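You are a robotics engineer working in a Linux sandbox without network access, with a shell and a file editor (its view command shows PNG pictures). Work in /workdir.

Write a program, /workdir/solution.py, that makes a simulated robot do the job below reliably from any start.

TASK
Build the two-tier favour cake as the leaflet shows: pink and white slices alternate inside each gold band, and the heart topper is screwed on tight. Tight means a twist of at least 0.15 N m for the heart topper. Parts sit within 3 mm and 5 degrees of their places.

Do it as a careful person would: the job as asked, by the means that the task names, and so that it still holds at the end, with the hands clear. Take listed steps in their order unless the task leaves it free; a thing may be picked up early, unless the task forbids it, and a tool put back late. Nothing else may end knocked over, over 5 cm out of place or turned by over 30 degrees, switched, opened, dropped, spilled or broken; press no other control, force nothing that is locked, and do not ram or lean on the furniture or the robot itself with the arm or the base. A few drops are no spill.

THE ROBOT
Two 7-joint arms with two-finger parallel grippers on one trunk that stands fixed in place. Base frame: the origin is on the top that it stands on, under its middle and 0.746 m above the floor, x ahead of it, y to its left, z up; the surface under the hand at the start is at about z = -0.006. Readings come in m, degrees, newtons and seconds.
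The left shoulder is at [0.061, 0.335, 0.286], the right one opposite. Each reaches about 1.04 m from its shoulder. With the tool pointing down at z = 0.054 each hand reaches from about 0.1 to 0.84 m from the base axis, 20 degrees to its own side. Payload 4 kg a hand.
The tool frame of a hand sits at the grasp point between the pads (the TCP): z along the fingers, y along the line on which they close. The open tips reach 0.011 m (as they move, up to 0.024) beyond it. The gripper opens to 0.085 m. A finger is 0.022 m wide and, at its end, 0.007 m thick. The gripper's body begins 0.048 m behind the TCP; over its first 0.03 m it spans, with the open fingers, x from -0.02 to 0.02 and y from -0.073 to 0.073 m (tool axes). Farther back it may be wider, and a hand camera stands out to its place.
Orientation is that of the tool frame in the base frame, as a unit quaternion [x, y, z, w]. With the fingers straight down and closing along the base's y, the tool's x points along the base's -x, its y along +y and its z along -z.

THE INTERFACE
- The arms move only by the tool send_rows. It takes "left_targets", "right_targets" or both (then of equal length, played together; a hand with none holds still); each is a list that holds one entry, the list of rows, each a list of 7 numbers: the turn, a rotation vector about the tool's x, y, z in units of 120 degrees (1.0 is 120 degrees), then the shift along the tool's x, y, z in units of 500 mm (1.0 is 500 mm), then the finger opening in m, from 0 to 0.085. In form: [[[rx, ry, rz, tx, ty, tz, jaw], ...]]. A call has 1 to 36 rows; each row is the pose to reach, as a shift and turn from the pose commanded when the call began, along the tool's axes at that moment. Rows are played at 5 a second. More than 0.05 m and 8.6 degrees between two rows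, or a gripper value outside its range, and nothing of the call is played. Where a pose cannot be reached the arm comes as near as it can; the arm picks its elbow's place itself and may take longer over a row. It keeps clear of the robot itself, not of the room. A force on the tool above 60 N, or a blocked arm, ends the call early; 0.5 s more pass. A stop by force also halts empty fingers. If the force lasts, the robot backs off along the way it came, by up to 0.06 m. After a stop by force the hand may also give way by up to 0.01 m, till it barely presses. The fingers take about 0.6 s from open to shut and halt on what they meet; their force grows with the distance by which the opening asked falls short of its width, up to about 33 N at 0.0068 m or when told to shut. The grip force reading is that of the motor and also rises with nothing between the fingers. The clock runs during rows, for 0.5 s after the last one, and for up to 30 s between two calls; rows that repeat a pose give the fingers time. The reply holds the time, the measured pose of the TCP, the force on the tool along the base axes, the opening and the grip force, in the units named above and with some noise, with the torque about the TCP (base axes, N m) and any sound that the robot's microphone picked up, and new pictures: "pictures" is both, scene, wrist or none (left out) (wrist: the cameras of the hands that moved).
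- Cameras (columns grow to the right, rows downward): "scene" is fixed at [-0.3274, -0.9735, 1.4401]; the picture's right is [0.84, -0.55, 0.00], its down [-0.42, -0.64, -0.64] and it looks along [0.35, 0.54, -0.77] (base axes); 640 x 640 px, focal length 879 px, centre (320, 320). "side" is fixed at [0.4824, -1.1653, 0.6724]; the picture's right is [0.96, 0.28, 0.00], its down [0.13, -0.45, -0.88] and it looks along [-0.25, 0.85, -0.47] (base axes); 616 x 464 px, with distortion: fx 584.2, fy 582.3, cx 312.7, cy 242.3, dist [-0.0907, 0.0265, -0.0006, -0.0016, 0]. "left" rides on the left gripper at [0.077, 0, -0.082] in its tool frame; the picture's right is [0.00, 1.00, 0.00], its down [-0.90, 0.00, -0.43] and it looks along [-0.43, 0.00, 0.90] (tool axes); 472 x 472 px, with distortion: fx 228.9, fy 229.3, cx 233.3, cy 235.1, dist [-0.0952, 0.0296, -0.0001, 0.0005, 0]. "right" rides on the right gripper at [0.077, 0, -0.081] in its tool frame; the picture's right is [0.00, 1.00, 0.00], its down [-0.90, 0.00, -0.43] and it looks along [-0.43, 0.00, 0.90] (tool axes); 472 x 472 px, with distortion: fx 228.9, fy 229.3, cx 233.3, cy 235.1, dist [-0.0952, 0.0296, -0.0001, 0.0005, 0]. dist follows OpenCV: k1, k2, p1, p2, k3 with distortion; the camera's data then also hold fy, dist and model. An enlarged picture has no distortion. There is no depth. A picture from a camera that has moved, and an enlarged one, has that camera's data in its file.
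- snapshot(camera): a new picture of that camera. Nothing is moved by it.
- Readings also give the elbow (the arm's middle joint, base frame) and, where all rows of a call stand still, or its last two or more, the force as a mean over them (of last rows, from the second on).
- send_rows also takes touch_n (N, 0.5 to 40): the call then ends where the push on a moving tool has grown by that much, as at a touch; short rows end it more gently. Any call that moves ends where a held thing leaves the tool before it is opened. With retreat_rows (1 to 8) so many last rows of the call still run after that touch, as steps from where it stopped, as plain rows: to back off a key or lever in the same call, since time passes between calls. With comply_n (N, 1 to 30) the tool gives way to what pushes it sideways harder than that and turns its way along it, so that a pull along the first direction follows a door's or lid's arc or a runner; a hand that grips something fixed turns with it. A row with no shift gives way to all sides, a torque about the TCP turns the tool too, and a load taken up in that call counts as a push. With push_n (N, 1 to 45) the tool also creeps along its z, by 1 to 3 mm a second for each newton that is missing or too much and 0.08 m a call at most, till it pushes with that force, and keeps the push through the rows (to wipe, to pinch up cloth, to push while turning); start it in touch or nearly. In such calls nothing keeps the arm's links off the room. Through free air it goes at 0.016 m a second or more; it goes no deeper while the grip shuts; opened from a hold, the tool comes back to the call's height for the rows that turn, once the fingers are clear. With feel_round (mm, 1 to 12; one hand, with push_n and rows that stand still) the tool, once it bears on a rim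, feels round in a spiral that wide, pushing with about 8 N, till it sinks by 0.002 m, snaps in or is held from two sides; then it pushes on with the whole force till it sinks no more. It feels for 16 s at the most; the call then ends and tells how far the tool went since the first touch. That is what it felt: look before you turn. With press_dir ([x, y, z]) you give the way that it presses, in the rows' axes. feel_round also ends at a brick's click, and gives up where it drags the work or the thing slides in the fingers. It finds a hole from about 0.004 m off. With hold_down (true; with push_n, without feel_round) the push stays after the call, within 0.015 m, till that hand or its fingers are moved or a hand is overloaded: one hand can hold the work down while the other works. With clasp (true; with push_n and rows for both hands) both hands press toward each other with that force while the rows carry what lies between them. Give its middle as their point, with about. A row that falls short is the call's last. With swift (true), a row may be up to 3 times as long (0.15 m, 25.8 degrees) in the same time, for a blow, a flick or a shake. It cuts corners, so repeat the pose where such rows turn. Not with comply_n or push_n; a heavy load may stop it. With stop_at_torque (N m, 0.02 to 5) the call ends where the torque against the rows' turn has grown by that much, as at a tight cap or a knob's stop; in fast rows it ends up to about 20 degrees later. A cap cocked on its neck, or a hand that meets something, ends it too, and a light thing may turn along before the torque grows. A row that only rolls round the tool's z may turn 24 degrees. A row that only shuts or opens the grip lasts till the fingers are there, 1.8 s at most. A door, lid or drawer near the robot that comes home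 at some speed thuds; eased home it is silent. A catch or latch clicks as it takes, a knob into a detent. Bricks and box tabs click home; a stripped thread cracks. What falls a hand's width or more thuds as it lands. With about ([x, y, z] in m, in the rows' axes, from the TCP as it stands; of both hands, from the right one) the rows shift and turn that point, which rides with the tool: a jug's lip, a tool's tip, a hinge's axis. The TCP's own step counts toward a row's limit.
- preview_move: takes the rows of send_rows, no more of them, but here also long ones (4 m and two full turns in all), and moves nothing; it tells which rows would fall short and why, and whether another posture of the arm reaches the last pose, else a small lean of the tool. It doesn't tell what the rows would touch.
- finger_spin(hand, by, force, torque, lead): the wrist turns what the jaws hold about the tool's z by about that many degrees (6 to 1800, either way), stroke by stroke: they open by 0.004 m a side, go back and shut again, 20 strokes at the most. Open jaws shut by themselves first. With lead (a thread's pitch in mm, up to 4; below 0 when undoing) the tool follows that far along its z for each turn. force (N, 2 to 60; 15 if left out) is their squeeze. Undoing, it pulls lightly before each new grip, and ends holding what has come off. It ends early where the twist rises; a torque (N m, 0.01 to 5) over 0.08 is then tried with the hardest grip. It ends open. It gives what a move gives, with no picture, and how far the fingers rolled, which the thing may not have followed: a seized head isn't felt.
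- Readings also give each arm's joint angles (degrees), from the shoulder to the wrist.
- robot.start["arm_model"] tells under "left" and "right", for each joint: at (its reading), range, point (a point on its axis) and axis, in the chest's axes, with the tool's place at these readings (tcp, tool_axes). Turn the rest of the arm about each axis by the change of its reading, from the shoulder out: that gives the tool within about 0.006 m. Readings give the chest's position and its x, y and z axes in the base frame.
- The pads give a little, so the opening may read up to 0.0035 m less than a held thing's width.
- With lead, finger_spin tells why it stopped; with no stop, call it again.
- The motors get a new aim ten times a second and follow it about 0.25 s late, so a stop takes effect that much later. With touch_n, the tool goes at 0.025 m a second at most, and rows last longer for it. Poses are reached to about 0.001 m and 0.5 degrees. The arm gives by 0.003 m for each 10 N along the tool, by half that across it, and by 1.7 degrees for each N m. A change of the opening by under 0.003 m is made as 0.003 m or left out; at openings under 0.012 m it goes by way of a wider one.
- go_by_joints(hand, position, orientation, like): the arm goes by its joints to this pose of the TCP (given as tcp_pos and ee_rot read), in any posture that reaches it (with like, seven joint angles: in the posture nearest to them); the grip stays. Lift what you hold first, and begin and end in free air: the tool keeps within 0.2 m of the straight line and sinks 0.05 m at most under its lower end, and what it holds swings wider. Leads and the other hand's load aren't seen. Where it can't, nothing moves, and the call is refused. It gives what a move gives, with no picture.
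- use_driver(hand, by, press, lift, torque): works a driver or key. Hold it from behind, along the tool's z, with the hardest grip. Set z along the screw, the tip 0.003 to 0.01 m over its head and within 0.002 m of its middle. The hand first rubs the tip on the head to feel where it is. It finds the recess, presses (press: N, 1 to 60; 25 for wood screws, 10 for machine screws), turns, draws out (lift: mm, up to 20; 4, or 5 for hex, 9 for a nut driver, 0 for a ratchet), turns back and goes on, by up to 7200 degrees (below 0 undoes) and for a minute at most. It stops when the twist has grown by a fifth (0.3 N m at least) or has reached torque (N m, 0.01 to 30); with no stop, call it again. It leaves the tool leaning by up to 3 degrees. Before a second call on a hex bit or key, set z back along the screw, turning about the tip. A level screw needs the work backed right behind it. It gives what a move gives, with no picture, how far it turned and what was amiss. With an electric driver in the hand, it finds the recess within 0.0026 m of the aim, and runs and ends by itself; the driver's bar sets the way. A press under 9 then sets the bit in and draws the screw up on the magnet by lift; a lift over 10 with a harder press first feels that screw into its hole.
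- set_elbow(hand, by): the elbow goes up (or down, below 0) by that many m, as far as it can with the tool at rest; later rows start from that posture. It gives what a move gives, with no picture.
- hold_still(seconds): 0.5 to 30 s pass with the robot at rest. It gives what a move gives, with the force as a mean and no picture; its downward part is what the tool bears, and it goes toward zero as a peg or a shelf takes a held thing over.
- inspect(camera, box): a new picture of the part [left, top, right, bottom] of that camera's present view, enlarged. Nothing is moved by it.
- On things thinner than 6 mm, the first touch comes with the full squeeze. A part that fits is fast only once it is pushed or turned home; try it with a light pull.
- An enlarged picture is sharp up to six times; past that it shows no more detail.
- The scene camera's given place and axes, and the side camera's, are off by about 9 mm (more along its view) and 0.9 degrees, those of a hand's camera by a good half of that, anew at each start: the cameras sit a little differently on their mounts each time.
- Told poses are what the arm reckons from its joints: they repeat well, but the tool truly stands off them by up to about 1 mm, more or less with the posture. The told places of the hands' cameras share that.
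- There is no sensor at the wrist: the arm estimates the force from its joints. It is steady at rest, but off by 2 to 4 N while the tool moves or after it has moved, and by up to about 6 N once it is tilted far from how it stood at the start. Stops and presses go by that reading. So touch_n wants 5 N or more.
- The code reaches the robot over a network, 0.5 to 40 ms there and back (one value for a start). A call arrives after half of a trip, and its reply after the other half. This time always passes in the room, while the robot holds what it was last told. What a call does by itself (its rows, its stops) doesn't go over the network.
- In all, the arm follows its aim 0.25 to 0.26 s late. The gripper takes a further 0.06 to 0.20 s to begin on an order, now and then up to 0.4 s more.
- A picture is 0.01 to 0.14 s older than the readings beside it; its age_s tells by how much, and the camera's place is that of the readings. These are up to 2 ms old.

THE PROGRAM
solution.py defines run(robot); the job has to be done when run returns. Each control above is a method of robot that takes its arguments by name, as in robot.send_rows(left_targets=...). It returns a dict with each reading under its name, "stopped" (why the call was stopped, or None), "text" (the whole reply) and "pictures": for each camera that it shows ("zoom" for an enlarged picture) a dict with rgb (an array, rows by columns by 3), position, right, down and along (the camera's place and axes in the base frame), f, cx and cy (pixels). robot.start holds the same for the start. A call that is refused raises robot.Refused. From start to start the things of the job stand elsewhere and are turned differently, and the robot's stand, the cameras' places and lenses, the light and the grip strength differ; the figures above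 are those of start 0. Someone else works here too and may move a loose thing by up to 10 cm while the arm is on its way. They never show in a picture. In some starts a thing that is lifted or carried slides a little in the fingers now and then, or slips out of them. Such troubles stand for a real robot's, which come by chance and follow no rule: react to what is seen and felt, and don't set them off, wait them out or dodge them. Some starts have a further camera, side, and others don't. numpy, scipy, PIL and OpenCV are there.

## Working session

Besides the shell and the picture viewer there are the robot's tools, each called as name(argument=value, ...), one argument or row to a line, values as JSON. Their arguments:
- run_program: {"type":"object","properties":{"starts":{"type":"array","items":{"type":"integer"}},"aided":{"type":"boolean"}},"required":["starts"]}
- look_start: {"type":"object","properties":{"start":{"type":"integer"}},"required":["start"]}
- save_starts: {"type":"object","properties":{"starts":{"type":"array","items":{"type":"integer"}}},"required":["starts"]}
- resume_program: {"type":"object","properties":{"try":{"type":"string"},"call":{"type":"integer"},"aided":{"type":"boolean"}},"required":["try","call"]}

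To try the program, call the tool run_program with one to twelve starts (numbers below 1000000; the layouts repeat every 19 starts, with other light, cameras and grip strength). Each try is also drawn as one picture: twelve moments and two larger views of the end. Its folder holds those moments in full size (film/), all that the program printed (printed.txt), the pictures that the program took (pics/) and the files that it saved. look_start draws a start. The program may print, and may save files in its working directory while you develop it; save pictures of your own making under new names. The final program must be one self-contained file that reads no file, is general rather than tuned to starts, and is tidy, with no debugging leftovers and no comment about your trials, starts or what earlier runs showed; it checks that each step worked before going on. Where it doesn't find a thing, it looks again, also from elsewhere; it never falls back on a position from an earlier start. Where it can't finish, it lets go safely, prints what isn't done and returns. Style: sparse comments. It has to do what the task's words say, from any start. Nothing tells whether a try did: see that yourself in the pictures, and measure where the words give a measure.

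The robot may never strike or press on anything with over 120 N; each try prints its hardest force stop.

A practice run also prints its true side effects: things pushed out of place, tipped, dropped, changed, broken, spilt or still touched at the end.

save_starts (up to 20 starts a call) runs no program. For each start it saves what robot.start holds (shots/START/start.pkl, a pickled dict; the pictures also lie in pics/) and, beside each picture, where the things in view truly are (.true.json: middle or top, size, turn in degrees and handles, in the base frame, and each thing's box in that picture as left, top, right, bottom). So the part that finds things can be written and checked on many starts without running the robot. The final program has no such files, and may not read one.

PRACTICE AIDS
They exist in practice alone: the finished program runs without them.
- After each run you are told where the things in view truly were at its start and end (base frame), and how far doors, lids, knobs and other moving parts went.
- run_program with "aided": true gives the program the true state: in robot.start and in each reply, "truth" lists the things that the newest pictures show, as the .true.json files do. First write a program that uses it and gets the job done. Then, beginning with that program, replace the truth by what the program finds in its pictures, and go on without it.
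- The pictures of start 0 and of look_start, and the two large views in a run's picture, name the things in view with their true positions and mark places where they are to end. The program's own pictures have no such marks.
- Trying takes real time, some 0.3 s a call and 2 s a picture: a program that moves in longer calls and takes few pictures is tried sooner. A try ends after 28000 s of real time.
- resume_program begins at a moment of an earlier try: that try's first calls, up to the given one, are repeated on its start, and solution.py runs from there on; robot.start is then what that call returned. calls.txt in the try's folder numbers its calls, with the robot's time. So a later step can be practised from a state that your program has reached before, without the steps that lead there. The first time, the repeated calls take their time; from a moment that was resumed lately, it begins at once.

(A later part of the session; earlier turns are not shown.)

```bash
cd /workdir/dev; cat src/a_geometry.py
```

```text
"""Builds the two-tier favour cake, guided by the two hand cameras."""
from collections import Counter
from contextlib import suppress
from copy import copy
from dataclasses import dataclass, replace
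from functools import cache
from itertools import islice, product

import cv2
import numpy as np
from scipy import ndimage
from scipy.optimize import linear_sum_assignment
from scipy.spatial.transform import Rotation

MM = 0.001
DEG = np.pi / 180
UP = np.array([0.0, 0.0, 1.0])


# ---------------------------------------------------------------- poses

def pose(p=(0, 0, 0), rot=(0, 0, 0)):
    T = np.eye(4)
    T[:3, :3] = Rotation.from_rotvec(rot).as_matrix()
    T[:3, 3] = p
    return T


def shift(x=0.0, y=0.0, z=0.0):
    return pose((x, y, z))


def spin(angle):
    return pose(rot=(0, 0, angle))


def inv(T):
    out = np.eye(4)
    out[:3, :3] = T[:3, :3].T
    out[:3, 3] = -T[:3, :3].T @ T[:3, 3]
    return out


def apply(T, points):
    return np.asarray(points) @ T[:3, :3].T + T[:3, 3]


def rotvec(T):
    return Rotation.from_matrix(T[:3, :3]).as_rotvec()


def heading(T):
    return np.arctan2(T[1, 0], T[0, 0])


def lean(T):
    return np.arccos(np.clip(T[2, 2], -1, 1))


def wrap(angle, period=2 * np.pi):
    return (angle + period / 2) % period - period / 2


def apart(A, B):
    return np.linalg.norm(A[:2, 3] - B[:2, 3])


def unit(v):
    return v / np.linalg.norm(v, axis=-1, keepdims=True)


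def circle(radius, count):
    a = np.arange(count) * 2 * np.pi / count
    return radius * np.stack([np.cos(a), np.sin(a)], 1)


def at_height(xy, z):
    return np.c_[xy, np.full(len(xy), z)]


# ---------------------------------------------------------------- shapes

TOP, SIDE, FOOT, STRIPE = range(4)


class Shape:
    """Convex blocks, for hiding and clearance, and the edges that a camera sees of them."""

    def __init__(self):
        self.blocks = []
        self.cloud = np.zeros((0, 3))
        self.edges = np.zeros((0, 13))  # point, tangent, the two faces' normals, sort
        self.barrels = []

    def block(self, polygon, z0, z1, frame=np.eye(4)):
        polygon = np.asarray(polygon, float)
        side = np.roll(polygon, -1, 0) - polygon
        normals = at_height(unit(np.c_[side[:, 1], -side[:, 0]]), 0)
        offsets = np.r_[(normals[:, :2] * polygon).sum(1), z1, -z0]
        turned = np.vstack([normals, UP, -UP]) @ frame[:3, :3].T
        self.blocks.append(np.c_[turned, -offsets - turned @ frame[:3, 3]])
        levels = np.linspace(z0, z1, 2 + int((z1 - z0) / (12 * MM)))
        outline = np.vstack([polygon, (polygon + side / 2)[np.linalg.norm(side, axis=1) > 15 * MM]])
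        self.cloud = np.vstack([self.cloud] + [apply(frame, at_height(outline, z)) for z in levels])
        return normals

    def box(self, x, y, z):
        self.block([(x[0], y[0]), (x[1], y[0]), (x[1], y[1]), (x[0], y[1])], *z)
        return self

    def add_edges(self, points, tangents, face_a, face_b, sort, frame=np.eye(4)):
        turned = [np.broadcast_to(v, points.shape) @ frame[:3, :3].T for v in (tangents, face_a, face_b)]
        rows = np.column_stack([apply(frame, points), *turned, np.full(len(points), sort)])
        self.edges = np.vstack([self.edges, rows])

    def rim(self, radius, z, sort, face=UP, hole=False):
        out = at_height(circle(-1.0 if hole else 1.0, int(20 + radius / MM)), 0)
        points = out * (-radius if hole else radius) + z * UP
        self.add_edges(points, np.cross(UP, out), face, out, sort)

    def prism(self, polygon, z0, z1, frame=np.eye(4), sorts=(TOP, FOOT), stripe=None):
        polygon = np.asarray(polygon, float)
        normals = self.block(polygon, z0, z1, frame)
        for a, b, out, before in zip(polygon, np.roll(polygon, -1, 0), normals, np.roll(normals, 1, 0)):
            count = max(2, int(np.linalg.norm(b - a) / (2.2 * MM)))
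            xy = a + (b - a) * (np.arange(count)[:, None] + 0.5) / count
            along = np.cross(UP, out)
            self.add_edges(at_height(xy, z1), along, UP, out, sorts[0], frame)
            self.add_edges(at_height(xy, z0), along, -UP, out, sorts[1], frame)
            if stripe:
                self.add_edges(at_height(xy[::2], stripe[0]) + 0.3 * MM * out, -along, out, out, STRIPE)
                self.add_edges(at_height(xy[1::2], stripe[1]), along, out, out, STRIPE)
            if out @ before < 0.7 and z1 - z0 > 10 * MM:
                points = np.r_[a, 0] + np.linspace(z0 + 2 * MM, z1 - 2 * MM, 10)[:, None] * UP
                self.add_edges(points, UP, out, before, SIDE, frame)
        return self

    def cylinder(self, radius, z0, z1, hole=0.0, foot=True, top=TOP):
        outer = circle(radius, 12 if radius < 20 * MM else 24 if hole else 32)
        if hole:
            inner = outer * (hole + 0.15 * MM) / radius
            for i in range(len(outer)):
                self.block([inner[i - 1], outer[i - 1], outer[i], inner[i]], z0, z1)
        else:
            self.block(outer, z0, z1)
        for r in {radius, hole} - {0.0}:
            self.rim(r, z1, top, UP, r == hole)
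            if foot:
                self.rim(r, z0, FOOT, -UP, r == hole)
        if z1 - z0 > 12 * MM and radius < 20 * MM:
            self.barrels.append((radius, z0, z1))
        self.cloud = np.unique(self.cloud, axis=0)
        return self

    def outline(self, eye):
        """The edges that face a camera at eye: points, tangents and sorts."""
        e = self.edges
        sight = unit(eye - e[:, :3])
        a, b = (sight * e[:, 6:9]).sum(1), (sight * e[:, 9:12]).sum(1)
        bore = (e[:, :2] * e[:, 9:11]).sum(1) < 0
        keep = np.maximum(a, b) > np.where(bore, 0, np.take([0.05, 0.08, 0.08, 0.08], e[:, 12].astype(int)))
        rows = [e[keep][:, [0, 1, 2, 3, 4, 5, 12]]]
        for radius, z0, z1 in self.barrels:
            distance = np.hypot(eye[0], eye[1])
            if distance > 1.5 * radius:
                for sign in (-1, 1):
                    angle = np.arctan2(eye[1], eye[0]) + sign * np.arccos(radius / distance)
                    line = np.tile([radius * np.cos(angle), radius * np.sin(angle), 0, 0, 0, 1, SIDE],
                                   (int((z1 - z0) / (3.5 * MM)), 1))
                    line[:, 2] = np.linspace(z0 + 2 * MM, z1 - 2 * MM, len(line))
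                    rows.append(line)
        rows = np.vstack(rows)
        return rows[:, :3], rows[:, 3:6], rows[:, 6]


class Solids:
    """Shapes at their poses, to test sight lines and clearance against."""

    def __init__(self, placed):
        blocks = [block @ inv(T) for shape, T in placed for block in shape.blocks]
        self.planes = np.vstack(blocks) if blocks else np.array([[0, 0, 1.0, 10.0]])
        self.first = np.cumsum([0] + [len(b) for b in blocks[:-1]])

    def distance(self, points):
        outside = points @ self.planes[:, :3].T + self.planes[:, 3]
        return np.maximum.reduceat(outside, self.first, axis=1).min(1)

    def hide(self, points, eye):
        sight = eye - points
        start = points + 1.5 * MM * unit(sight)
        outside = start @ self.planes[:, :3].T + self.planes[:, 3] + 0.2 * MM
        rate = sight @ self.planes[:, :3].T + 1e-12
        t = -outside / rate
        enter = np.maximum.reduceat(np.where(rate < 0, t, 0), self.first, axis=1)
        leave = np.minimum.reduceat(np.where(rate > 0, t, 1), self.first, axis=1)
        return (enter < leave).any(1)


@dataclass(eq=False)
class Kind:
    name: str
    shape: Shape
    height: float  # of the face that it is known by
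    radius: float  # of its footprint
    period: float  # the turn after which it looks the same; 0 if round
    rose_at: float = 0.0  # from the rod to a slice's rose, which is its origin


ROD_TOP = 153 * MM
THREAD_LENGTH = 11 * MM
ROSE_HEIGHT = 16 * MM


def slice_kind(name, outer, tip_width, half_angle, height, rose_at, rose_radius):
    angles = np.linspace(-half_angle, half_angle, 7)
    arc = outer * np.stack([np.cos(angles), np.sin(angles)], 1)
    polygon = np.vstack([(13 * MM, -tip_width / 2), arc, (13 * MM, tip_width / 2)]) - (rose_at, 0)
    shape = Shape().prism(polygon, 0, height, stripe=(0.62 * height, 0.8 * height))
    shape.block(circle(rose_radius + 0.2 * MM, 12), height, height + ROSE_HEIGHT)
    return Kind(name, shape, height, 0.85 * np.linalg.norm(polygon, axis=1).mean(), 2 * np.pi, rose_at)


def pillar_kind(name, height):
    return Kind(name, Shape().cylinder(12 * MM, 0, height, hole=4.5 * MM), height, 12 * MM, 0)


def band_kind(name, inner, outer, height):
    return Kind(name, Shape().cylinder(outer, 0, height, hole=inner), height, (inner + outer) / 2, 0)


def topper_kind():
    half = np.array([(2, 21), (14, 32.5), (16.6, 36.3), (17.5, 40.5), (16.5, 44.5), (13.9, 47.4), (10.1, 48.9),
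                     (6.2, 48.7)]) * MM
    shape = Shape().cylinder(13.45 * MM, 0, 16 * MM)
    shape.prism(np.vstack([half, half[::-1] * (-1, 1)]), -2.9 * MM, 2.9 * MM, pose(rot=(np.pi / 2, 0, 0)),
                sorts=(SIDE, SIDE))
    shape.edges = shape.edges[(abs(shape.edges[:, 0]) > 6 * MM) | (shape.edges[:, 2] < 45 * MM)]
    return Kind("heart topper", shape, 48.5 * MM, 15 * MM, np.pi)


BOARD = Kind("cake board", Shape().cylinder(92 * MM, 0, 12 * MM, foot=False)
             .cylinder(80.6 * MM, 12 * MM, 16 * MM, foot=False)
             .cylinder(3.8 * MM, 16 * MM, ROD_TOP - 1 * MM, foot=False, top=FOOT), 16 * MM, 92 * MM, 0)
PLATE = Kind("tier plate", Shape().cylinder(62 * MM, 0, 5 * MM, foot=False)
             .cylinder(52.8 * MM, 5 * MM, 8 * MM, foot=False)
             .cylinder(12 * MM, 8 * MM, 23 * MM, hole=4.5 * MM, foot=False), 8 * MM, 62 * MM, 0)
LONG_PILLAR = pillar_kind("long pillar", 66 * MM)
SHORT_PILLAR = pillar_kind("short pillar", 36 * MM)
LARGE_BAND = band_kind("large band", 81.7 * MM, 84.5 * MM, 20 * MM)
SMALL_BAND = band_kind("small band", 53.8 * MM, 56.6 * MM, 18 * MM)
LARGE_SLICE = slice_kind("large slice", 79.5 * MM, 9.9 * MM, 22.2 * DEG, 42 * MM, 53.5 * MM, 11 * MM)
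SMALL_SLICE = slice_kind("small slice", 51.5 * MM, 14.2 * MM, 29.55 * DEG, 32 * MM, 34.8 * MM, 9.4 * MM)
TOPPER = topper_kind()
SLICES = (LARGE_SLICE, SMALL_SLICE)
BANDS = (LARGE_BAND, SMALL_BAND)
PILLARS = (LONG_PILLAR, SHORT_PILLAR)
KINDS = (BOARD, PLATE, *BANDS, *SLICES, *PILLARS, TOPPER)


@dataclass(eq=False)
class Part:
    kind: Kind
    T: np.ndarray
    colour: str = ""
    match: float = 0.0
    in_hand: bool = False

    def __str__(self):
        return f"{self.colour} {self.kind.name}".strip()

    def lies(self):
        return lean(self.T) > 30 * DEG

    def leans(self):
        return lean(self.T) > 3 * DEG


def resting(kind, down):
    """The pose, about the origin, in which a part lies on the table with that direction of its own pointing down."""
    T = pose(rot=Rotation.align_vectors([-UP], [unit(np.array(down, float))])[0].as_rotvec())
    cloud = apply(T, kind.shape.cloud)
    return shift(*-cloud[:, :2].mean(0), -cloud[:, 2].min()) @ T


def ways_to_lie(kind):
    if kind in SLICES:
        flanks = kind.shape.blocks[0][[0, 7], :3]
        return [resting(kind, down) for down in (*flanks, (1, 0, 0), (0, 0, 1), (-0.5, 0, 1))]
    if kind is TOPPER:
        return [resting(kind, (np.sin(roll * DEG), np.cos(roll * DEG), tip))
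                for roll, tip in ((0, 0), (0, 0.3), (22, 0.1), (-22, 0.1), (45, 0), (-45, 0), (75, -0.1), (-75, -0.1))]
    return [resting(kind, (1, 0, 0))] if kind in PILLARS else []


def tip_reach(opening):
    return np.sqrt((57.1 * MM) ** 2 - (opening / 2 - 5 * MM) ** 2) - 32.4 * MM


@cache
def hand_shape(opening, spare=0.0, wrist=True):
    """The hand in the tool frame; without the wrist, just what its own camera sees of it."""
    shape, tip, y = Shape(), tip_reach(opening) / MM, opening / MM / 2
    boxes = [((-20, 20), (-40, 40), (-80, -48))]
    for s in (-1, 1):
        boxes += [((-11, 11), (s * y, s * (y + 7.2)), (tip - 40, tip)),
                  ((-11, 11), (s * y, s * (y + 14.5)), (tip - 40, tip - 6.5)),
                  ((-14, 14), (s * min(y, 20), s * (y + 30)), (tip - 52, tip - 35)),
                  ((-20, 20), (s * min(y, 20), s * min(y + 53, 76)), (-80, tip - 50))]
    if wrist:
        boxes += [((-55, 97), (-28, 28), (-115, -82)), ((-40, 40), (-42, 42), (-115, -80)),
                  ((-55, 85), (-56, 56), (-330, -115))]
    for box in boxes:
        shape.box(*(np.sort(box) * MM + (-spare, spare)))
    return shape
```

```bash
cd /workdir/dev; sed -n 1,300p src/b_vision.py
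```

```text
# ---------------------------------------------------------------- seeing

class View:
    """A picture of a hand camera, aimed by that hand's calibration."""

    def __init__(self, picture, mount, eye, opening):
        self.image = cv2.GaussianBlur(picture["rgb"].astype(np.float32), (0, 0), 0.8) + 12
        self.size = np.array(self.image.shape[1::-1])
        self.focal = np.array([picture["f"], picture.get("fy", picture["f"])])
        self.centre = np.array([picture["cx"], picture["cy"]]) - 0.5
        self.dist = picture.get("dist", np.zeros(5))
        self.tool = camera_pose(picture) @ inv(mount)
        self.gripper = (hand_shape(round(opening, 3), 1.3 * MM, wrist=False), self.tool)
        self.aim(mount @ eye)

    def aim(self, mount):
        self.T = self.tool @ mount
        self.eye = self.T[:3, 3]

    def project(self, points):
        q = (points - self.eye) @ self.T[:3, :3]
        x, y = q[:, :2].T / np.maximum(q[:, 2], 1e-3)
        k1, k2, p1, p2, k3 = self.dist
        r = x * x + y * y
        gain = 1 + r * (k1 + r * (k2 + r * k3))
        bent = [x * gain + 2 * p1 * x * y + p2 * (r + 2 * x * x), y * gain + p1 * (r + 2 * y * y) + 2 * p2 * x * y]
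        return np.stack(bent, 1) * self.focal + self.centre

    def within(self, uv, margin=4):
        return ((uv > margin) & (uv < self.size - 1 - margin)).all(-1)

    def sample(self, uv):
        uv = np.clip(uv, -10, 5000).astype(np.float32)
        return cv2.remap(self.image, uv[..., 0], uv[..., 1], cv2.INTER_LINEAR, borderMode=cv2.BORDER_REPLICATE)

    def solids(self, parts):
        return Solids([self.gripper] + [(p.kind.shape, p.T) for p in parts])

    def sees(self, points, solids):
        return self.within(self.project(points)) & ~solids.hide(points, self.eye)

    def colours(self, points):
        return np.log(self.sample(self.project(points)[None])[0])

    def colour(self, points):
        return np.median(self.colours(points), axis=0)

    def scale(self, point):
        return self.focal[0] / max((point - self.eye) @ self.T[:3, 2], 0.03)

    def nearest_edges(self, uv, normal, reach, falling):
        """Offset and strength of the likeliest edge along each normal; falling marks the colours that should drop."""
        steps = np.arange(-reach - 1.5, reach + 1.6, 0.5)
        line = uv[:, None] + normal[:, None] * steps[:, None]
        across = normal[:, None, ::-1] * (-1, 1)
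        profile = np.mean([self.sample(line + k * across) for k in (-1.5, 0, 1.5)], axis=0)
        change = profile[:, 2:] - profile[:, :-2]
        slope, steps = np.linalg.norm(change, axis=2), steps[1:-1]
        peak = (slope[:, 1:-1] >= slope[:, :-2]) & (slope[:, 1:-1] > slope[:, 2:])
        wrong_way = (change * falling[:, None]).sum(2) > 0.25 * slope
        strength = slope / profile[:, 1:-1].mean(2)
        merit = np.minimum(strength, 0.12) * np.where(wrong_way, 0.3, 1) * np.exp(-(steps / reach) ** 2)
        merit = merit[:, 1:-1] * peak
        best, row = merit.argmax(1) + 1, np.arange(len(uv))
        a, b, c = slope[row, best - 1], slope[row, best], slope[row, best + 1]
        offset = steps[best] + np.clip(0.25 * (a - c) / np.minimum(a - 2 * b + c, -1e-9), -0.3, 0.3)
        return offset, strength[row, best] * (merit.max(1) > 0) * np.where(wrong_way[row, best], 0.6, 1)


def camera_pose(picture):
    axes = np.array([picture["right"], picture["down"], picture["along"]]).T
    return pose(picture["position"], Rotation.from_matrix(axes).as_rotvec())


def table_turn(picture):
    """How the table stands to the robot: the way that most long level lines in the room run, or run square to."""
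    ends = cv2.createLineSegmentDetector().detect(cv2.cvtColor(picture["rgb"], cv2.COLOR_RGB2GRAY))[0].reshape(-1, 2, 2)
    length = np.linalg.norm(ends[:, 0] - ends[:, 1], axis=1)
    rays = np.insert(ends - (picture["cx"], picture["cy"]), 2, picture["f"], axis=2) @ camera_pose(picture)[:3, :3].T
    x, y, _ = np.cross(rays[:, 0], rays[:, 1]).T
    turns = np.arange(-30, 30, 0.25) * DEG
    votes = np.exp(-(wrap(4 * (np.arctan2(y, x) - turns[:, None])) / (6 * DEG)) ** 2) @ (length * (length > 25))
    return turns[votes.argmax()]


class Edges:
    """Where a view shows the edges of a part, searched within reach of where they should be."""

    def __init__(self, view, part, solids, reach):
        self.view, self.part = view, part
        local, tangents, sort = part.kind.shape.outline(apply(inv(part.T), view.eye))
        points = apply(part.T, local)
        seen = view.sees(points, solids)
        self.shown = seen[sort != FOOT].mean() if (sort != FOOT).any() else 0.0
        self.local, points, self.sort = local[seen], points[seen], sort[seen]
        self.target, self.normal = np.zeros((2, 0, 2))
        self.weight, self.hit, self.merit = np.zeros((3, 0))
        if not seen.any():
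            return
        uv = view.project(points)
        along = view.project(points + 1e-4 * tangents[seen] @ part.T[:3, :3].T) - uv
        self.normal = unit(along[:, ::-1] * (-1, 1) + 1e-12)
        scale = view.scale(points.mean(0))
        pixels = np.clip(reach * scale, 1.5, 40)
        lit = np.linalg.norm(apply(part.T, part.kind.height * UP) - view.tool[:3, 3]) > 50 * MM
        falling = np.c_[lit * (self.sort == TOP), {"white": 1, "pink": -1}.get(part.colour, 0) * (self.sort == STRIPE),
                        np.zeros(len(uv))]
        offset, strength = view.nearest_edges(uv, self.normal, pixels, falling)
        self.target = uv + offset[:, None] * self.normal
        noise = 0.4 + 0.1 * MM * scale
        self.weight = (np.clip(strength / 0.06, 0, 1) ** 2 / (1 + (3 * offset / pixels) ** 2) ** 2
                       * np.where(self.sort == FOOT, 1 if part.in_hand else 0.3, 1) / noise ** 2)
        self.merit = np.clip(strength / 0.05, 0, 1) / (1 + (offset / (0.7 + 0.15 * MM * scale)) ** 2)
        self.hit = (abs(offset) < 0.6 + 0.25 * MM * scale) & (strength > 0.025)

    def equations(self, T):
        """World points, how each edge's pixel moves with its point, and the pixel errors."""
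        points = apply(T, self.local)
        uv = self.view.project(points)
        rate = [((self.view.project(points + 1e-5 * axis) - uv) * self.normal).sum(1) / 1e-5 for axis in np.eye(3)]
        return points, np.stack(rate, 1), ((self.target - uv) * self.normal).sum(1)


def motion_rows(points, rate, frame):
    """How the pixel errors change with a small shift and turn in that frame."""
    return np.c_[rate @ frame[:3, :3], np.cross(points - frame[:3, 3], rate) @ frame[:3, :3]]


def fit(views, parts, others, spread, reaches, frame=None, anchor=None):
    """Moves the parts together onto their edges; returns the share of edges met and the share in view.

    spread is how far they may shift (mm) and turn (degrees) along the axes of frame."""
    frame = shift(*parts[0].T[:3, 3]) if frame is None else frame
    spread = np.maximum(np.array(spread) * np.repeat([MM, DEG], 3), 1e-7)
    before = [p.T for p in parts] if anchor is None else [anchor]
    away = inv(frame) @ parts[0].T @ inv(before[0]) @ frame
    x = np.r_[away[:3, 3], rotvec(away)]
    for reach in reaches:
        found = []
        for view in views:
            solids = view.solids(others + parts)
            found += [Edges(view, p, solids, reach * MM) for p in parts]
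        H, g = np.diag(spread ** -2.0), -x / spread ** 2
        for edges in found:
            points, rate, error = edges.equations(edges.part.T)
            J = motion_rows(points, rate, frame @ shift(*x[:3]))
            H += J.T @ (J * edges.weight[:, None])
            g += J.T @ (edges.weight * error)
        x += np.linalg.solve(H, g)
        for p, T in zip(parts, before):
            p.T = frame @ pose(x[:3], x[3:]) @ inv(frame) @ T
    hits = np.concatenate([e.hit[e.sort != FOOT] for e in found])
    return hits.sum() / max(len(hits), 15), np.mean([e.shown for e in found])


def freedom(part, shift_mm, rise_mm, turn=6):
    """How a fit may move a part that rests on something level."""
    if part.leans():
        return shift_mm, shift_mm, 1.5, 6, 6, turn
    return shift_mm, shift_mm, rise_mm, 0, 0, turn if part.kind.period else 0


def table_colour(view, table):
    x, y = np.meshgrid(np.arange(0.08, 0.5, 0.012), np.arange(-0.5, 0.5, 0.012))
    points = at_height(np.c_[x.ravel(), y.ravel()], table)
    points = points[view.sees(points, view.solids([]))]
    colours = view.colours(points)
    tint = colours - colours.mean(1, keepdims=True)
    grey = colours[np.linalg.norm(tint - np.median(tint, axis=0), axis=1) < 0.06]
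    return np.percentile(grey, 35, axis=0) if len(grey) else np.median(colours, axis=0)


def colour_name(c):
    """Names a colour given in log units against the table's."""
    red, blue = c[0] - c[1], c[2] - c[1]
    if red > 0.55 and blue < 0.35 * red:
        return "red"
    if blue < -0.15 and red > 0.05 and red - blue > 0.27:
        return "gold"
    if red > 0.28 and blue > 0.1 * red:
        return "pink"
    return "white" if c.mean() > 0.04 else "grey"


def colour_of(view, part, table_shade):
    """The part's colour if it is one that its kind comes in, else None."""
    kind = part.kind

    def name(points):
        points = apply(part.T, points)
        points = points[view.sees(points, view.solids([]))]
        return colour_name(view.colour(points) - table_shade) if len(points) else None

    if kind in SLICES:
        top = kind.shape.edges[kind.shape.edges[:, 12] == TOP]
        face = view.colour(apply(part.T, top[:, :3] - 2.5 * MM * top[:, 9:12])) - table_shade
        rose = view.colour(apply(part.T, at_height(circle(4 * MM, 8), kind.height + 12 * MM))) - table_shade
        if (face - rose).mean() < 0.2 or face[0] < 0:
            return None
        return "white" if rose[0] - rose[1] > face[0] - face[1] + 0.1 else "pink"
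    if kind in PILLARS:
        wanted = "white" if kind is LONG_PILLAR else "pink"
        return wanted if name(at_height(circle(8.5 * MM, 16), kind.height)) == wanted else None
    if kind in BANDS:
        return "gold" if name(at_height(circle(kind.radius, 40), kind.height)) == "gold" else None
    if kind is TOPPER:
        return "red" if name(np.array([(x, 0, 42 * MM) for x in (-9 * MM, -5 * MM, 5 * MM, 9 * MM)])) == "red" else None
    return "white" if name(at_height(circle(0.7 * kind.radius, 24), kind.height)) == "white" else None


CELL = 1.5 * MM


def guesses(view, kind, table, table_shade):
    """Poses at which the view suggests an upright part of that kind."""
    ahead = view.eye[:2] + 0.25 * view.eye[2] * unit(view.T[:2, 2] + 1e-9)
    span, pad = int(min(1.15 * view.eye[2], 0.42) / CELL), 70
    grid = np.stack(np.mgrid[-span:span, -span:span], -1) * CELL + ahead

    def level(height):
        """The view laid flat at that height, as red, green and blue against the table's, and where it holds."""
        uv = view.project(at_height(grid.reshape(-1, 2), table + height)).reshape(grid.shape)
        flat = cv2.GaussianBlur(np.log(view.sample(uv)), (0, 0), 0.6) - table_shade.astype(np.float32)
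        return *flat.transpose(2, 0, 1), view.within(uv).astype(np.float32)

    def gold(height):
        red, green, blue, valid = level(height)
        return np.pad(np.clip((green - blue) / 0.4, 0, 1) * np.clip(red / 0.3 + 1, 0, 1) * valid, pad)

    def correlate(image, offsets, weights=1.0):
        total = np.zeros(grid.shape[:2], np.float32)
        for (i, j), w in zip(np.round(offsets / CELL).astype(int) + pad, np.broadcast_to(weights, len(offsets))):
            total += np.float32(w) * image[i:i + 2 * span, j:j + 2 * span]
        return total / len(offsets)

    angles = np.arange(0, kind.period, 7.5 * DEG) if kind in SLICES else np.zeros(1)
    if kind in BANDS:
        rim = gold(kind.height)
        scores = [correlate(rim, circle(kind.radius, 60)) - 0.5 * correlate(rim, circle(kind.radius - 15 * MM, 30))]
    elif kind is TOPPER:
        red, green, blue, valid = level(39 * MM)
        heart = np.pad(np.clip((red - np.maximum(green, blue) - 0.3) / 0.5, 0, 1) * (red > -0.8) * valid, pad)
        scores = [0.6 * correlate(heart, circle(2 * MM, 6)) + 0.6 * correlate(gold(14 * MM), circle(9 * MM, 12)) - 0.1]
    else:
        red, _, _, valid = level(kind.height)
        gradient = np.stack(np.gradient(red))
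        gradient *= valid / np.maximum(np.hypot(*gradient), 0.04)
        gx, gy = np.pad(gradient[0], pad), np.pad(gradient[1], pad)
        e = kind.shape.edges
        e = e[(e[:, 12] == TOP) & (abs(e[:, 2] - kind.height) < 5 * MM)]
        e = e[::max(1, len(e) // 30)]
        scores = [correlate(gx, e[:, :2] @ turn, -(e[:, 9:11] @ turn)[:, 0])
                  + correlate(gy, e[:, :2] @ turn, -(e[:, 9:11] @ turn)[:, 1])
                  for turn in (spin(a)[:2, :2].T for a in angles)]
    scores = np.array(scores)
    best = scores.max(0) * (grid[..., 0] > -0.02) * (grid[..., 0] < 0.66)
    peaks = np.argwhere((best == ndimage.maximum_filter(best, 15)) & (best > (0.3 if kind.radius > 0.05 else 0.55)))
    peaks = sorted(peaks, key=lambda ij: -best[tuple(ij)])[:16 if kind in SLICES + PILLARS else 3]
    return [shift(*grid[i, j], table) @ spin(angles[scores[:, i, j].argmax()] + extra)
            for i, j in peaks for extra in np.arange(8 if kind is TOPPER else 1) * np.pi / 8]


def overlap(a, b):
    """Whether two parts would fill the same space."""
    lower, upper = sorted((a, b), key=lambda p: p.T[2, 3])
    small, large = sorted((a, b), key=lambda p: p.kind.radius)
    if a.leans() or b.leans():
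        points = apply(small.T, small.kind.shape.cloud)
        points = points if small.kind in BANDS else np.vstack([points, points.mean(0)])
        return Solids([(large.kind.shape, large.T)]).distance(points).min() < -5 * MM
    if upper.T[2, 3] - lower.T[2, 3] > max(lower.kind.height - 5 * MM, (4 if upper.kind in SLICES else 10) * MM):
        return False
    if small.kind in BANDS:
        return a.kind is b.kind or large.kind not in BANDS and 10 * MM < apart(a.T, b.T) < large.kind.radius
    if large.kind in BANDS and apart(a.T, b.T) + 0.6 * small.kind.radius < large.kind.radius:
        return False
    return apart(a.T, b.T) < large.kind.radius + 0.3 * small.kind.radius


def detect(view, table, kinds=KINDS, known=(), rise=0.7, least=0.7):
    """The upright parts that the view shows on the table, beside the known ones."""
    table_shade = table_colour(view, table)
    known, found = list(known), []
    for kind in kinds:
        for T in guesses(view, kind, table, table_shade):
            part = Part(kind, T)
            part.colour = "gold" if kind in BANDS else colour_of(view, part, table_shade)
            if not part.colour or any(overlap(part, p) for p in known):
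                continue
            part.match, shown = fit([view], [part], known, freedom(part, 4, rise, 15), (5, 4, 3, 2.5, 2, 1.5))
            part.colour = colour_of(view, part, table_shade)
            stands = abs(part.T[2, 3] - table) < (3 * rise + 2) * MM
            if part.colour and part.match > least and shown > 0.55 and stands:
                found.append(part)
    kept = []
    for part in sorted(found, key=lambda p: -p.match - 2 * p.kind.radius):
        if not any(overlap(part, p) for p in kept):
            kept.append(part)
```

```bash
cd /workdir/dev; sed -n 300,570p src/b_vision.py
```

```text
            kept.append(part)
    return kept


def tinted(colour, c):
    """How well colours, in log units against the table's, suit a part of that colour; 1 or more is well."""
    red, green, blue = np.moveaxis(c, -1, 0)
    if colour == "white":
        return np.minimum(red, blue) / 0.08
    return np.minimum((red - green) / 0.2, (blue - green) / 0.03) if colour == "pink" else (red - blue) / 0.45


def has_its_tint(view, part, table_shade):
    """Whether a toppled part shows its colour, and a slice the other colour in its stripe."""
    cloud = apply(part.T, part.kind.shape.cloud)
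    points, _, sort = part.kind.shape.outline(apply(inv(part.T), view.eye))
    if len(striped := points[sort == STRIPE, :2]):
        stripe, below = (view.colour(apply(part.T, at_height(striped, k * part.kind.height))) for k in (0.71, 0.45))
        if ((stripe - below) @ (1, -1, 0) > 0) != (part.colour == "white"):
            return False
    return np.mean(tinted(part.colour, view.colours((cloud + cloud.mean(0)) / 2) - table_shade) > 1) > 0.4


def edge_maps(view):
    """How clearly each pixel lies on an edge, for eight ways that the edge may face."""
    log = np.log(view.image)
    gx, gy = np.gradient(log, axis=1), np.gradient(log, axis=0)
    slopes = np.array([np.linalg.norm(gx * np.cos(a) + gy * np.sin(a), axis=2) for a in np.arange(8) * np.pi / 8])
    crests = slopes - ndimage.gaussian_filter(slopes, (0, 2, 2))
    return np.clip(crests / 0.04, 0, 1) * (slopes > 0.88 * slopes.max(0))


def soften(maps, pixels, turn):
    """Edge maps that bear with a misfit of about that width and angle."""
    pixels = int(pixels) | 1
    maps = ndimage.maximum_filter(maps, (1, pixels, pixels))
    maps = ndimage.gaussian_filter(maps, (turn * 8 / np.pi, 0.3 * pixels, 0.3 * pixels), mode="wrap")
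    return maps - 0.5 * maps.mean(0)


def edge_cells(view, points, tangents, moves=0):
    """Where edges fall in the view's edge maps, moved by so many pixels."""
    uv = view.project(points)
    du, dv = (view.project(points + 1e-4 * tangents) - uv).T
    u, v = np.moveaxis(np.clip(np.round(uv + moves), 0, view.size - 1).astype(int), -1, 0)
    return np.round(np.arctan2(-du, dv) * 8 / np.pi).astype(int) % 8, v, u


def detect_lying(view, table, kind, colour, known, area):
    """The best fits of a toppled part within that area, beside the known ones."""
    table_shade, solids, rests = table_colour(view, table), view.solids(known), ways_to_lie(kind)
    maps = soften(edge_maps(view), 3, 5 * DEG)
    spots = at_height(np.mgrid[0:0.62:0.003, -0.7:0.7:0.003].reshape(2, -1).T, table + 15 * MM)
    spots = spots[view.within(view.project(spots), 10) & (np.linalg.norm(spots - view.eye, axis=1) < 1.6 * view.eye[2])]
    u, v = np.round(view.project(spots)).astype(int).T
    spots = spots[ndimage.maximum_filter(tinted(colour, np.log(view.image) - table_shade), 5)[v, u] > 1]
    spots = spots[np.array([cv2.pointPolygonTest(area, xy, True) > -0.08 for xy in spots[:, :2].tolist()], bool)]
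    tiles, trials = spots[:, :2] // 0.045 @ (100, 1), []
    for tile in (spots[tiles == number] for number in np.unique(tiles)):
        tile, scored = tile[view.sees(tile, solids)], []
        for rest, turn in product(rests if len(tile) > 8 else (), np.arange(36) * 10 * DEG):
            T = shift(*tile[:, :2].mean(0), table) @ spin(turn) @ rest
            points, tangents, _ = kind.shape.outline(apply(inv(T), view.eye))
            moves = view.project(tile) - view.project(tile.mean(0)[None])
            scores = maps[edge_cells(view, apply(T, points), tangents @ T[:3, :3].T, moves[:, None])].mean(1)
            scored.append((scores.max(), shift(*tile[scores.argmax()] - tile.mean(0)) @ T))
        trials += sorted(scored, key=lambda s: -s[0])[:6]
    found = []
    for _, T in sorted(trials, key=lambda s: -s[0])[:24]:
        part = Part(kind, T, colour)
        part.match, shown = fit([view], [part], known, freedom(part, 4, 1, 15), (5, 4, 3, 2.5, 2, 1.5))
        free = not any(overlap(part, p) for p in known)
        if part.match > 0.68 and shown > 0.5 and free and has_its_tint(view, part, table_shade):
            found.append(part)
    return sorted(found, key=lambda p: -p.match)[:3]


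def detect_leaning(view, table, kind, colour, known):
    """The best fits of a band or plate that rests with one side on something."""
    table_shade, found = table_colour(view, table), []
    for tilt in (6 * DEG, 14 * DEG):
        middles = guesses(view, kind, table + kind.radius * np.sin(tilt), table_shade)
        for T, turn in product(middles, np.arange(8) * 45 * DEG):
            part = Part(kind, T @ spin(turn) @ pose(rot=(tilt, 0, 0)), colour)
            part.match, shown = fit([view], [part], known, (6, 6, 3, 4, 4, 0), (9, 7, 5, 4, 3, 2.5, 2, 1.5))
            if part.match > 0.75 and shown > 0.55 and colour_of(view, part, table_shade):
                found.append(part)
    return sorted(found, key=lambda p: -p.match)[:2]


def detect_fallen(view, table, kind, colour, known, area):
    if not ways_to_lie(kind):
        return detect_leaning(view, table, kind, colour, known)
    on_plate = detect(view, table + PLATE.height, [kind], known, rise=1)
    return [p for p in on_plate if p.colour == colour] + detect_lying(view, table, kind, colour, known, area)


def unexplained_edges(view, known):
    """Edge maps in which the edges of the known parts count for little."""
    maps, solids = edge_maps(view), view.solids(known)
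    explained = np.zeros(maps.shape, bool)
    for part in known:
        points, tangents, _ = part.kind.shape.outline(apply(inv(part.T), view.eye))
        seen = view.sees(apply(part.T, points), solids)
        explained[edge_cells(view, apply(part.T, points[seen]), tangents[seen] @ part.T[:3, :3].T)] = True
    return maps * np.where(ndimage.maximum_filter(explained, (3, 5, 5), mode="wrap"), 0.4, 1)


def edges_met(views, maps, edges, turns, places):
    """How well the edges of a part meet those of the views, for many poses at once."""
    if len(places) > 1000:
        batches = zip(*(np.array_split(poses, len(places) // 1000 + 1) for poses in (turns, places)))
        return np.concatenate([edges_met(views, maps, edges, *batch) for batch in batches])
    total = np.zeros(len(places))
    for view, soft in zip(views, maps):
        sight = unit((view.eye - places)[:, None] @ turns - edges[:, :3])
        facing = np.maximum((sight * edges[:, 6:9]).sum(2), (sight * edges[:, 9:12]).sum(2)) > 0.1
        i, j = np.nonzero(facing)
        points, tangents = (np.einsum("nab,nb->na", turns[i], local) for local in (edges[j, :3], edges[j, 3:6]))
        met = soft[edge_cells(view, points + places[i], tangents)]
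        total += np.bincount(i, met, len(places)) / (facing.sum(1) + 10)
    return total


def likely_poses(views, kind, cake, known):
    """Poses next to the cake, at any angle, that account for unexplained edges: random ones, bettered in steps."""
    rng, middle, span = np.random.default_rng(), kind.shape.cloud.mean(0), BOARD.radius + kind.radius
    edges = kind.shape.edges[np.linspace(0, len(kind.shape.edges) - 1, 90).astype(int)]
    edges[:, :3] -= middle
    places = cake[0].T[:3, 3] + rng.uniform((-span, -span, 15 * MM), (span, span, ROD_TOP), (20000, 3))
    gaps = Solids([(p.kind.shape, p.T) for p in cake]).distance(places)
    places = rng.choice(places[(gaps > 3 * MM) & (gaps < 25 * MM)], 200000)
    turns = Rotation.from_quat(rng.normal(size=(len(places), 4))).as_matrix()
    unexplained = [unexplained_edges(view, known) for view in views]
    for slack, keep, rounds in ((8, 6000, 25), (6, 2000, 30), (4, 600, 50), (2, 40, 100)):
        maps = [soften(sharp, slack * MM * view.scale(places.mean(0)), 1.5 * slack * DEG)
                for view, sharp in zip(views, unexplained)]
        scores = edges_met(views, maps, edges, turns, places)
        turns, places, scores = (values[np.argsort(-scores)[:keep]] for values in (turns, places, scores))
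        for a, b in slack * rng.normal(size=(rounds, 2, keep, 3)):
            turned, moved = Rotation.from_rotvec(a * DEG).as_matrix() @ turns, places + 0.3 * MM * b * (1, 1, 2)
            met = edges_met(views, maps, edges, turned, moved)
            better = met > scores
            turns[better], places[better], scores[better] = turned[better], moved[better], met[better]
    if kind in BANDS + PILLARS:  # they look the same upside down
        turns[turns[:, 2, 2] < 0] *= (1, -1, -1)
    return [pose(p, turn) @ shift(*-middle) for p, turn in zip(places, Rotation.from_matrix(turns).as_rotvec())]


def detect_on_cake(wide, close, table, kind, colour, known, hints):
    """The best fit of a part on the cake, begun at these poses and tried in close views from two sides."""
    shaded, found = [(view, table_colour(view, table)) for view in wide], []
    for jolts in np.random.default_rng().normal(size=(5, 6, 2, 3)):
        for part in (Part(kind, T, colour) for T in hints):
            part.match, shown = fit(close, [part], known, freedom(part, 4, 1, 15), (6, 5, 4, 3, 2, 1.5, 1, 1))
            coloured = any(has_its_tint(view, part, shade) if part.lies() else colour_of(view, part, shade) == colour
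                           for view, shade in shaded)
            if shown > 0.3 and coloured and not any(overlap(part, p) for p in known):
                found.append(part)
        found.sort(key=lambda p: -p.match + 0.04 * p.leans())
        hints = [p.T @ pose(3 * MM * a, 5 * DEG * b) for p in found[:3] for a, b in jolts if found[0].match < 0.9]
    return found[:1]


def agreed_parts(views, table):
    """What several views show alike, once the camera's unknown offset across the tool is taken out."""
    seen = [(v.tool[:2, :2], p) for v in views for p in detect(v, table, rise=6, least=0.55)]
    if not seen:
        return [], np.zeros(3)
    turns, xy = np.array([t for t, _ in seen]), np.array([p.T[:2, 3] for _, p in seen])
    alike = np.array([[str(p) == str(q) for _, q in seen] for _, p in seen])

    def closeness(offset):
        moved = xy + turns @ offset
        return alike * np.exp(-((moved - moved[:, None]) ** 2).sum(2) / (9 * MM) ** 2)

    offset = max(np.mgrid[-24:25, -24:25].reshape(2, -1).T * MM, key=lambda o: closeness(o).sum())
    near, parts = closeness(offset), []
    for i in np.argsort(-near.sum(1)):
        part = seen[i][1]
        part.T[:2, 3] = near[i] @ (xy + turns @ offset) / near[i].sum()
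        if near[i].sum() > 1.3 and not any(overlap(part, p) for p in parts):
            parts.append(part)
    return parts, np.r_[offset, 0]


def adjust(views, mount, table, ahead):
    """The camera's true seat on its hand, the table's height and the parts on it, and how well they agree."""
    views = [copy(view) for view in views]
    for view in views:
        view.aim(mount @ shift(z=ahead))
    parts, offset = agreed_parts(views, table)
    first_part, first_view = 7, 7 + 3 * len(parts)
    spread = np.r_[[6 * MM] * 3, [0.6 * DEG] * 3, 10 * MM, np.tile([20 * MM, 20 * MM, 20 * DEG], len(parts)),
                   np.tile([0.35 * MM] * 3 + [0.05 * DEG] * 3, len(views))]
    x = np.r_[offset @ mount[:3, :3] + (0, 0, ahead), 0, 0, 0, table, np.zeros(len(spread) - 7)]
    mean = np.r_[np.zeros(6), x[6:]]
    before, tools = [shift(*p.T[:2, 3]) @ spin(heading(p.T)) for p in parts], [v.tool for v in views]
    for reach in (10, 10, 8, 8, 6, 5, 4, 3, 2.5, 2, 2, 1.5, 1.5, 1.5):
        for part, T, (dx, dy, turn) in zip(parts, before, x[first_part:first_view].reshape(-1, 3)):
            part.T = shift(dx, dy, x[6]) @ T @ spin(turn)
        H, g, hits = np.diag(spread ** -2.0), (mean - x) / spread ** 2, []
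        for i, (view, slack) in enumerate(zip(views, x[first_view:].reshape(-1, 6))):
            view.tool = tools[i] @ pose(slack[:3], slack[3:])
            view.aim(mount @ pose(x[:3], x[3:6]))
            solids = view.solids(parts)
            for j, part in enumerate(parts):
                edges = Edges(view, part, solids, reach * MM)
                points, rate, error = edges.equations(part.T)
                J, k, n = np.zeros((len(points), len(x))), first_part + 3 * j, first_view + 6 * i
                J[:, :6] = -motion_rows(points, rate, view.T)
                J[:, [k, k + 1, 6, k + 2]] = motion_rows(points, rate, shift(*part.T[:3, 3]))[:, [0, 1, 2, 5]]
                J[:, n:n + 6] = -motion_rows(points, rate, view.tool)
                H += J.T @ (J * edges.weight[:, None])
                g += J.T @ (edges.weight * error)
                hits += list(edges.hit[edges.sort == TOP])
        x += np.linalg.solve(H, g)
    return pose(x[:3], x[3:6]), x[6], parts, sum(hits) / max(len(hits), 500)


def calibrate(views, mount, table):
    """The best adjustment, begun with the camera at different places along its view."""
    trials = []
    for ahead in (0, 18 * MM, -18 * MM):
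        trials.append(adjust(views, mount, table, ahead))
        if trials[-1][-1] > 0.85:
            break
    return max(trials, key=lambda trial: trial[-1])


def fit_resting(view, part, others, reach, rise):
    """The part as it rests; it counts as turned, shifted or tipped only if that explains the view clearly better."""
    turned = [(part.T @ spin(a), 0.1) for a in np.arange(1, 8) * np.pi / 8 if part.kind is TOPPER]
    shifted = [(shift(x, y) @ part.T, 0.1) for x, y in circle(2.5 * MM, 6)]
    tipped = [(part.T @ pose(2 * MM * UP, (x, y, 0)), 0.25) for x, y in circle(5 * DEG, 6) if part.kind in SLICES]
    trials = []
    for T, doubt in ((part.T, 0), *turned, *shifted, *tipped):
        for aside, up, bonus in ((reach, rise, 0.1), (reach, 0.1, 0.05), (1.2, 0.1, 0)):
            trial = replace(part, T=T)
            trial.match, _ = fit([view], [trial], others, freedom(trial, aside, up),
                                 np.minimum(aside, (aside, aside, 2, 1.5, 1, 1)))
            floats = 0 if trial.leans() else np.clip(abs(trial.T[2, 3] - part.T[2, 3]) / MM - 1.2, 0, 2)
            trials.append((trial.match + bonus - 0.15 * floats - doubt, trial))
        if max(merit for merit, _ in trials) > 0.85:
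            break
    return max(trials, key=lambda t: t[0])[1]


SLIDES = [pose((x * MM, 0, z * MM), (0, pitch * DEG, roll * DEG))
          for (x, z), pitch, roll in product(((0, 0), (4, 0), (-4, 0), (0, 4), (0, -4)), (0, -6, 6), (0, -7, 7))]


def fit_held(view, part, others):
    """The part as it sits in the hand; it counts as having slid only if that explains the view clearly better."""
    def merit(p):
        merits = Edges(view, p, view.solids(others + [p]), 1 * MM).merit
        return merits.sum() / max(len(merits), 15)

    still = replace(part, in_hand=True)
    still.match, _ = fit([view], [still], others, (0.4, 0.4, 0.3, 0.1, 0.15, 0.4), (2.5, 2, 1.5, 1, 1), view.tool)
    slides = SLIDES if part.kind in SLICES else SLIDES[::3]
    trials = [replace(still, T=view.tool @ slide @ inv(view.tool) @ part.T) for slide in slides]
    for trial in trials:
        fit([view], [trial], others, (1, 0.3, 1, 0.2, 1.5, 3), (6, 5, 4, 3), view.tool)
        trial.match, _ = fit([view], [trial], others, (1, 0.3, 1, 0.2, 1, 3), (3, 2.5, 2, 1.5, 1, 1), view.tool, part.T)
    return max(trials + [still], key=lambda p: merit(p) + 0.06 * (p is still))
```

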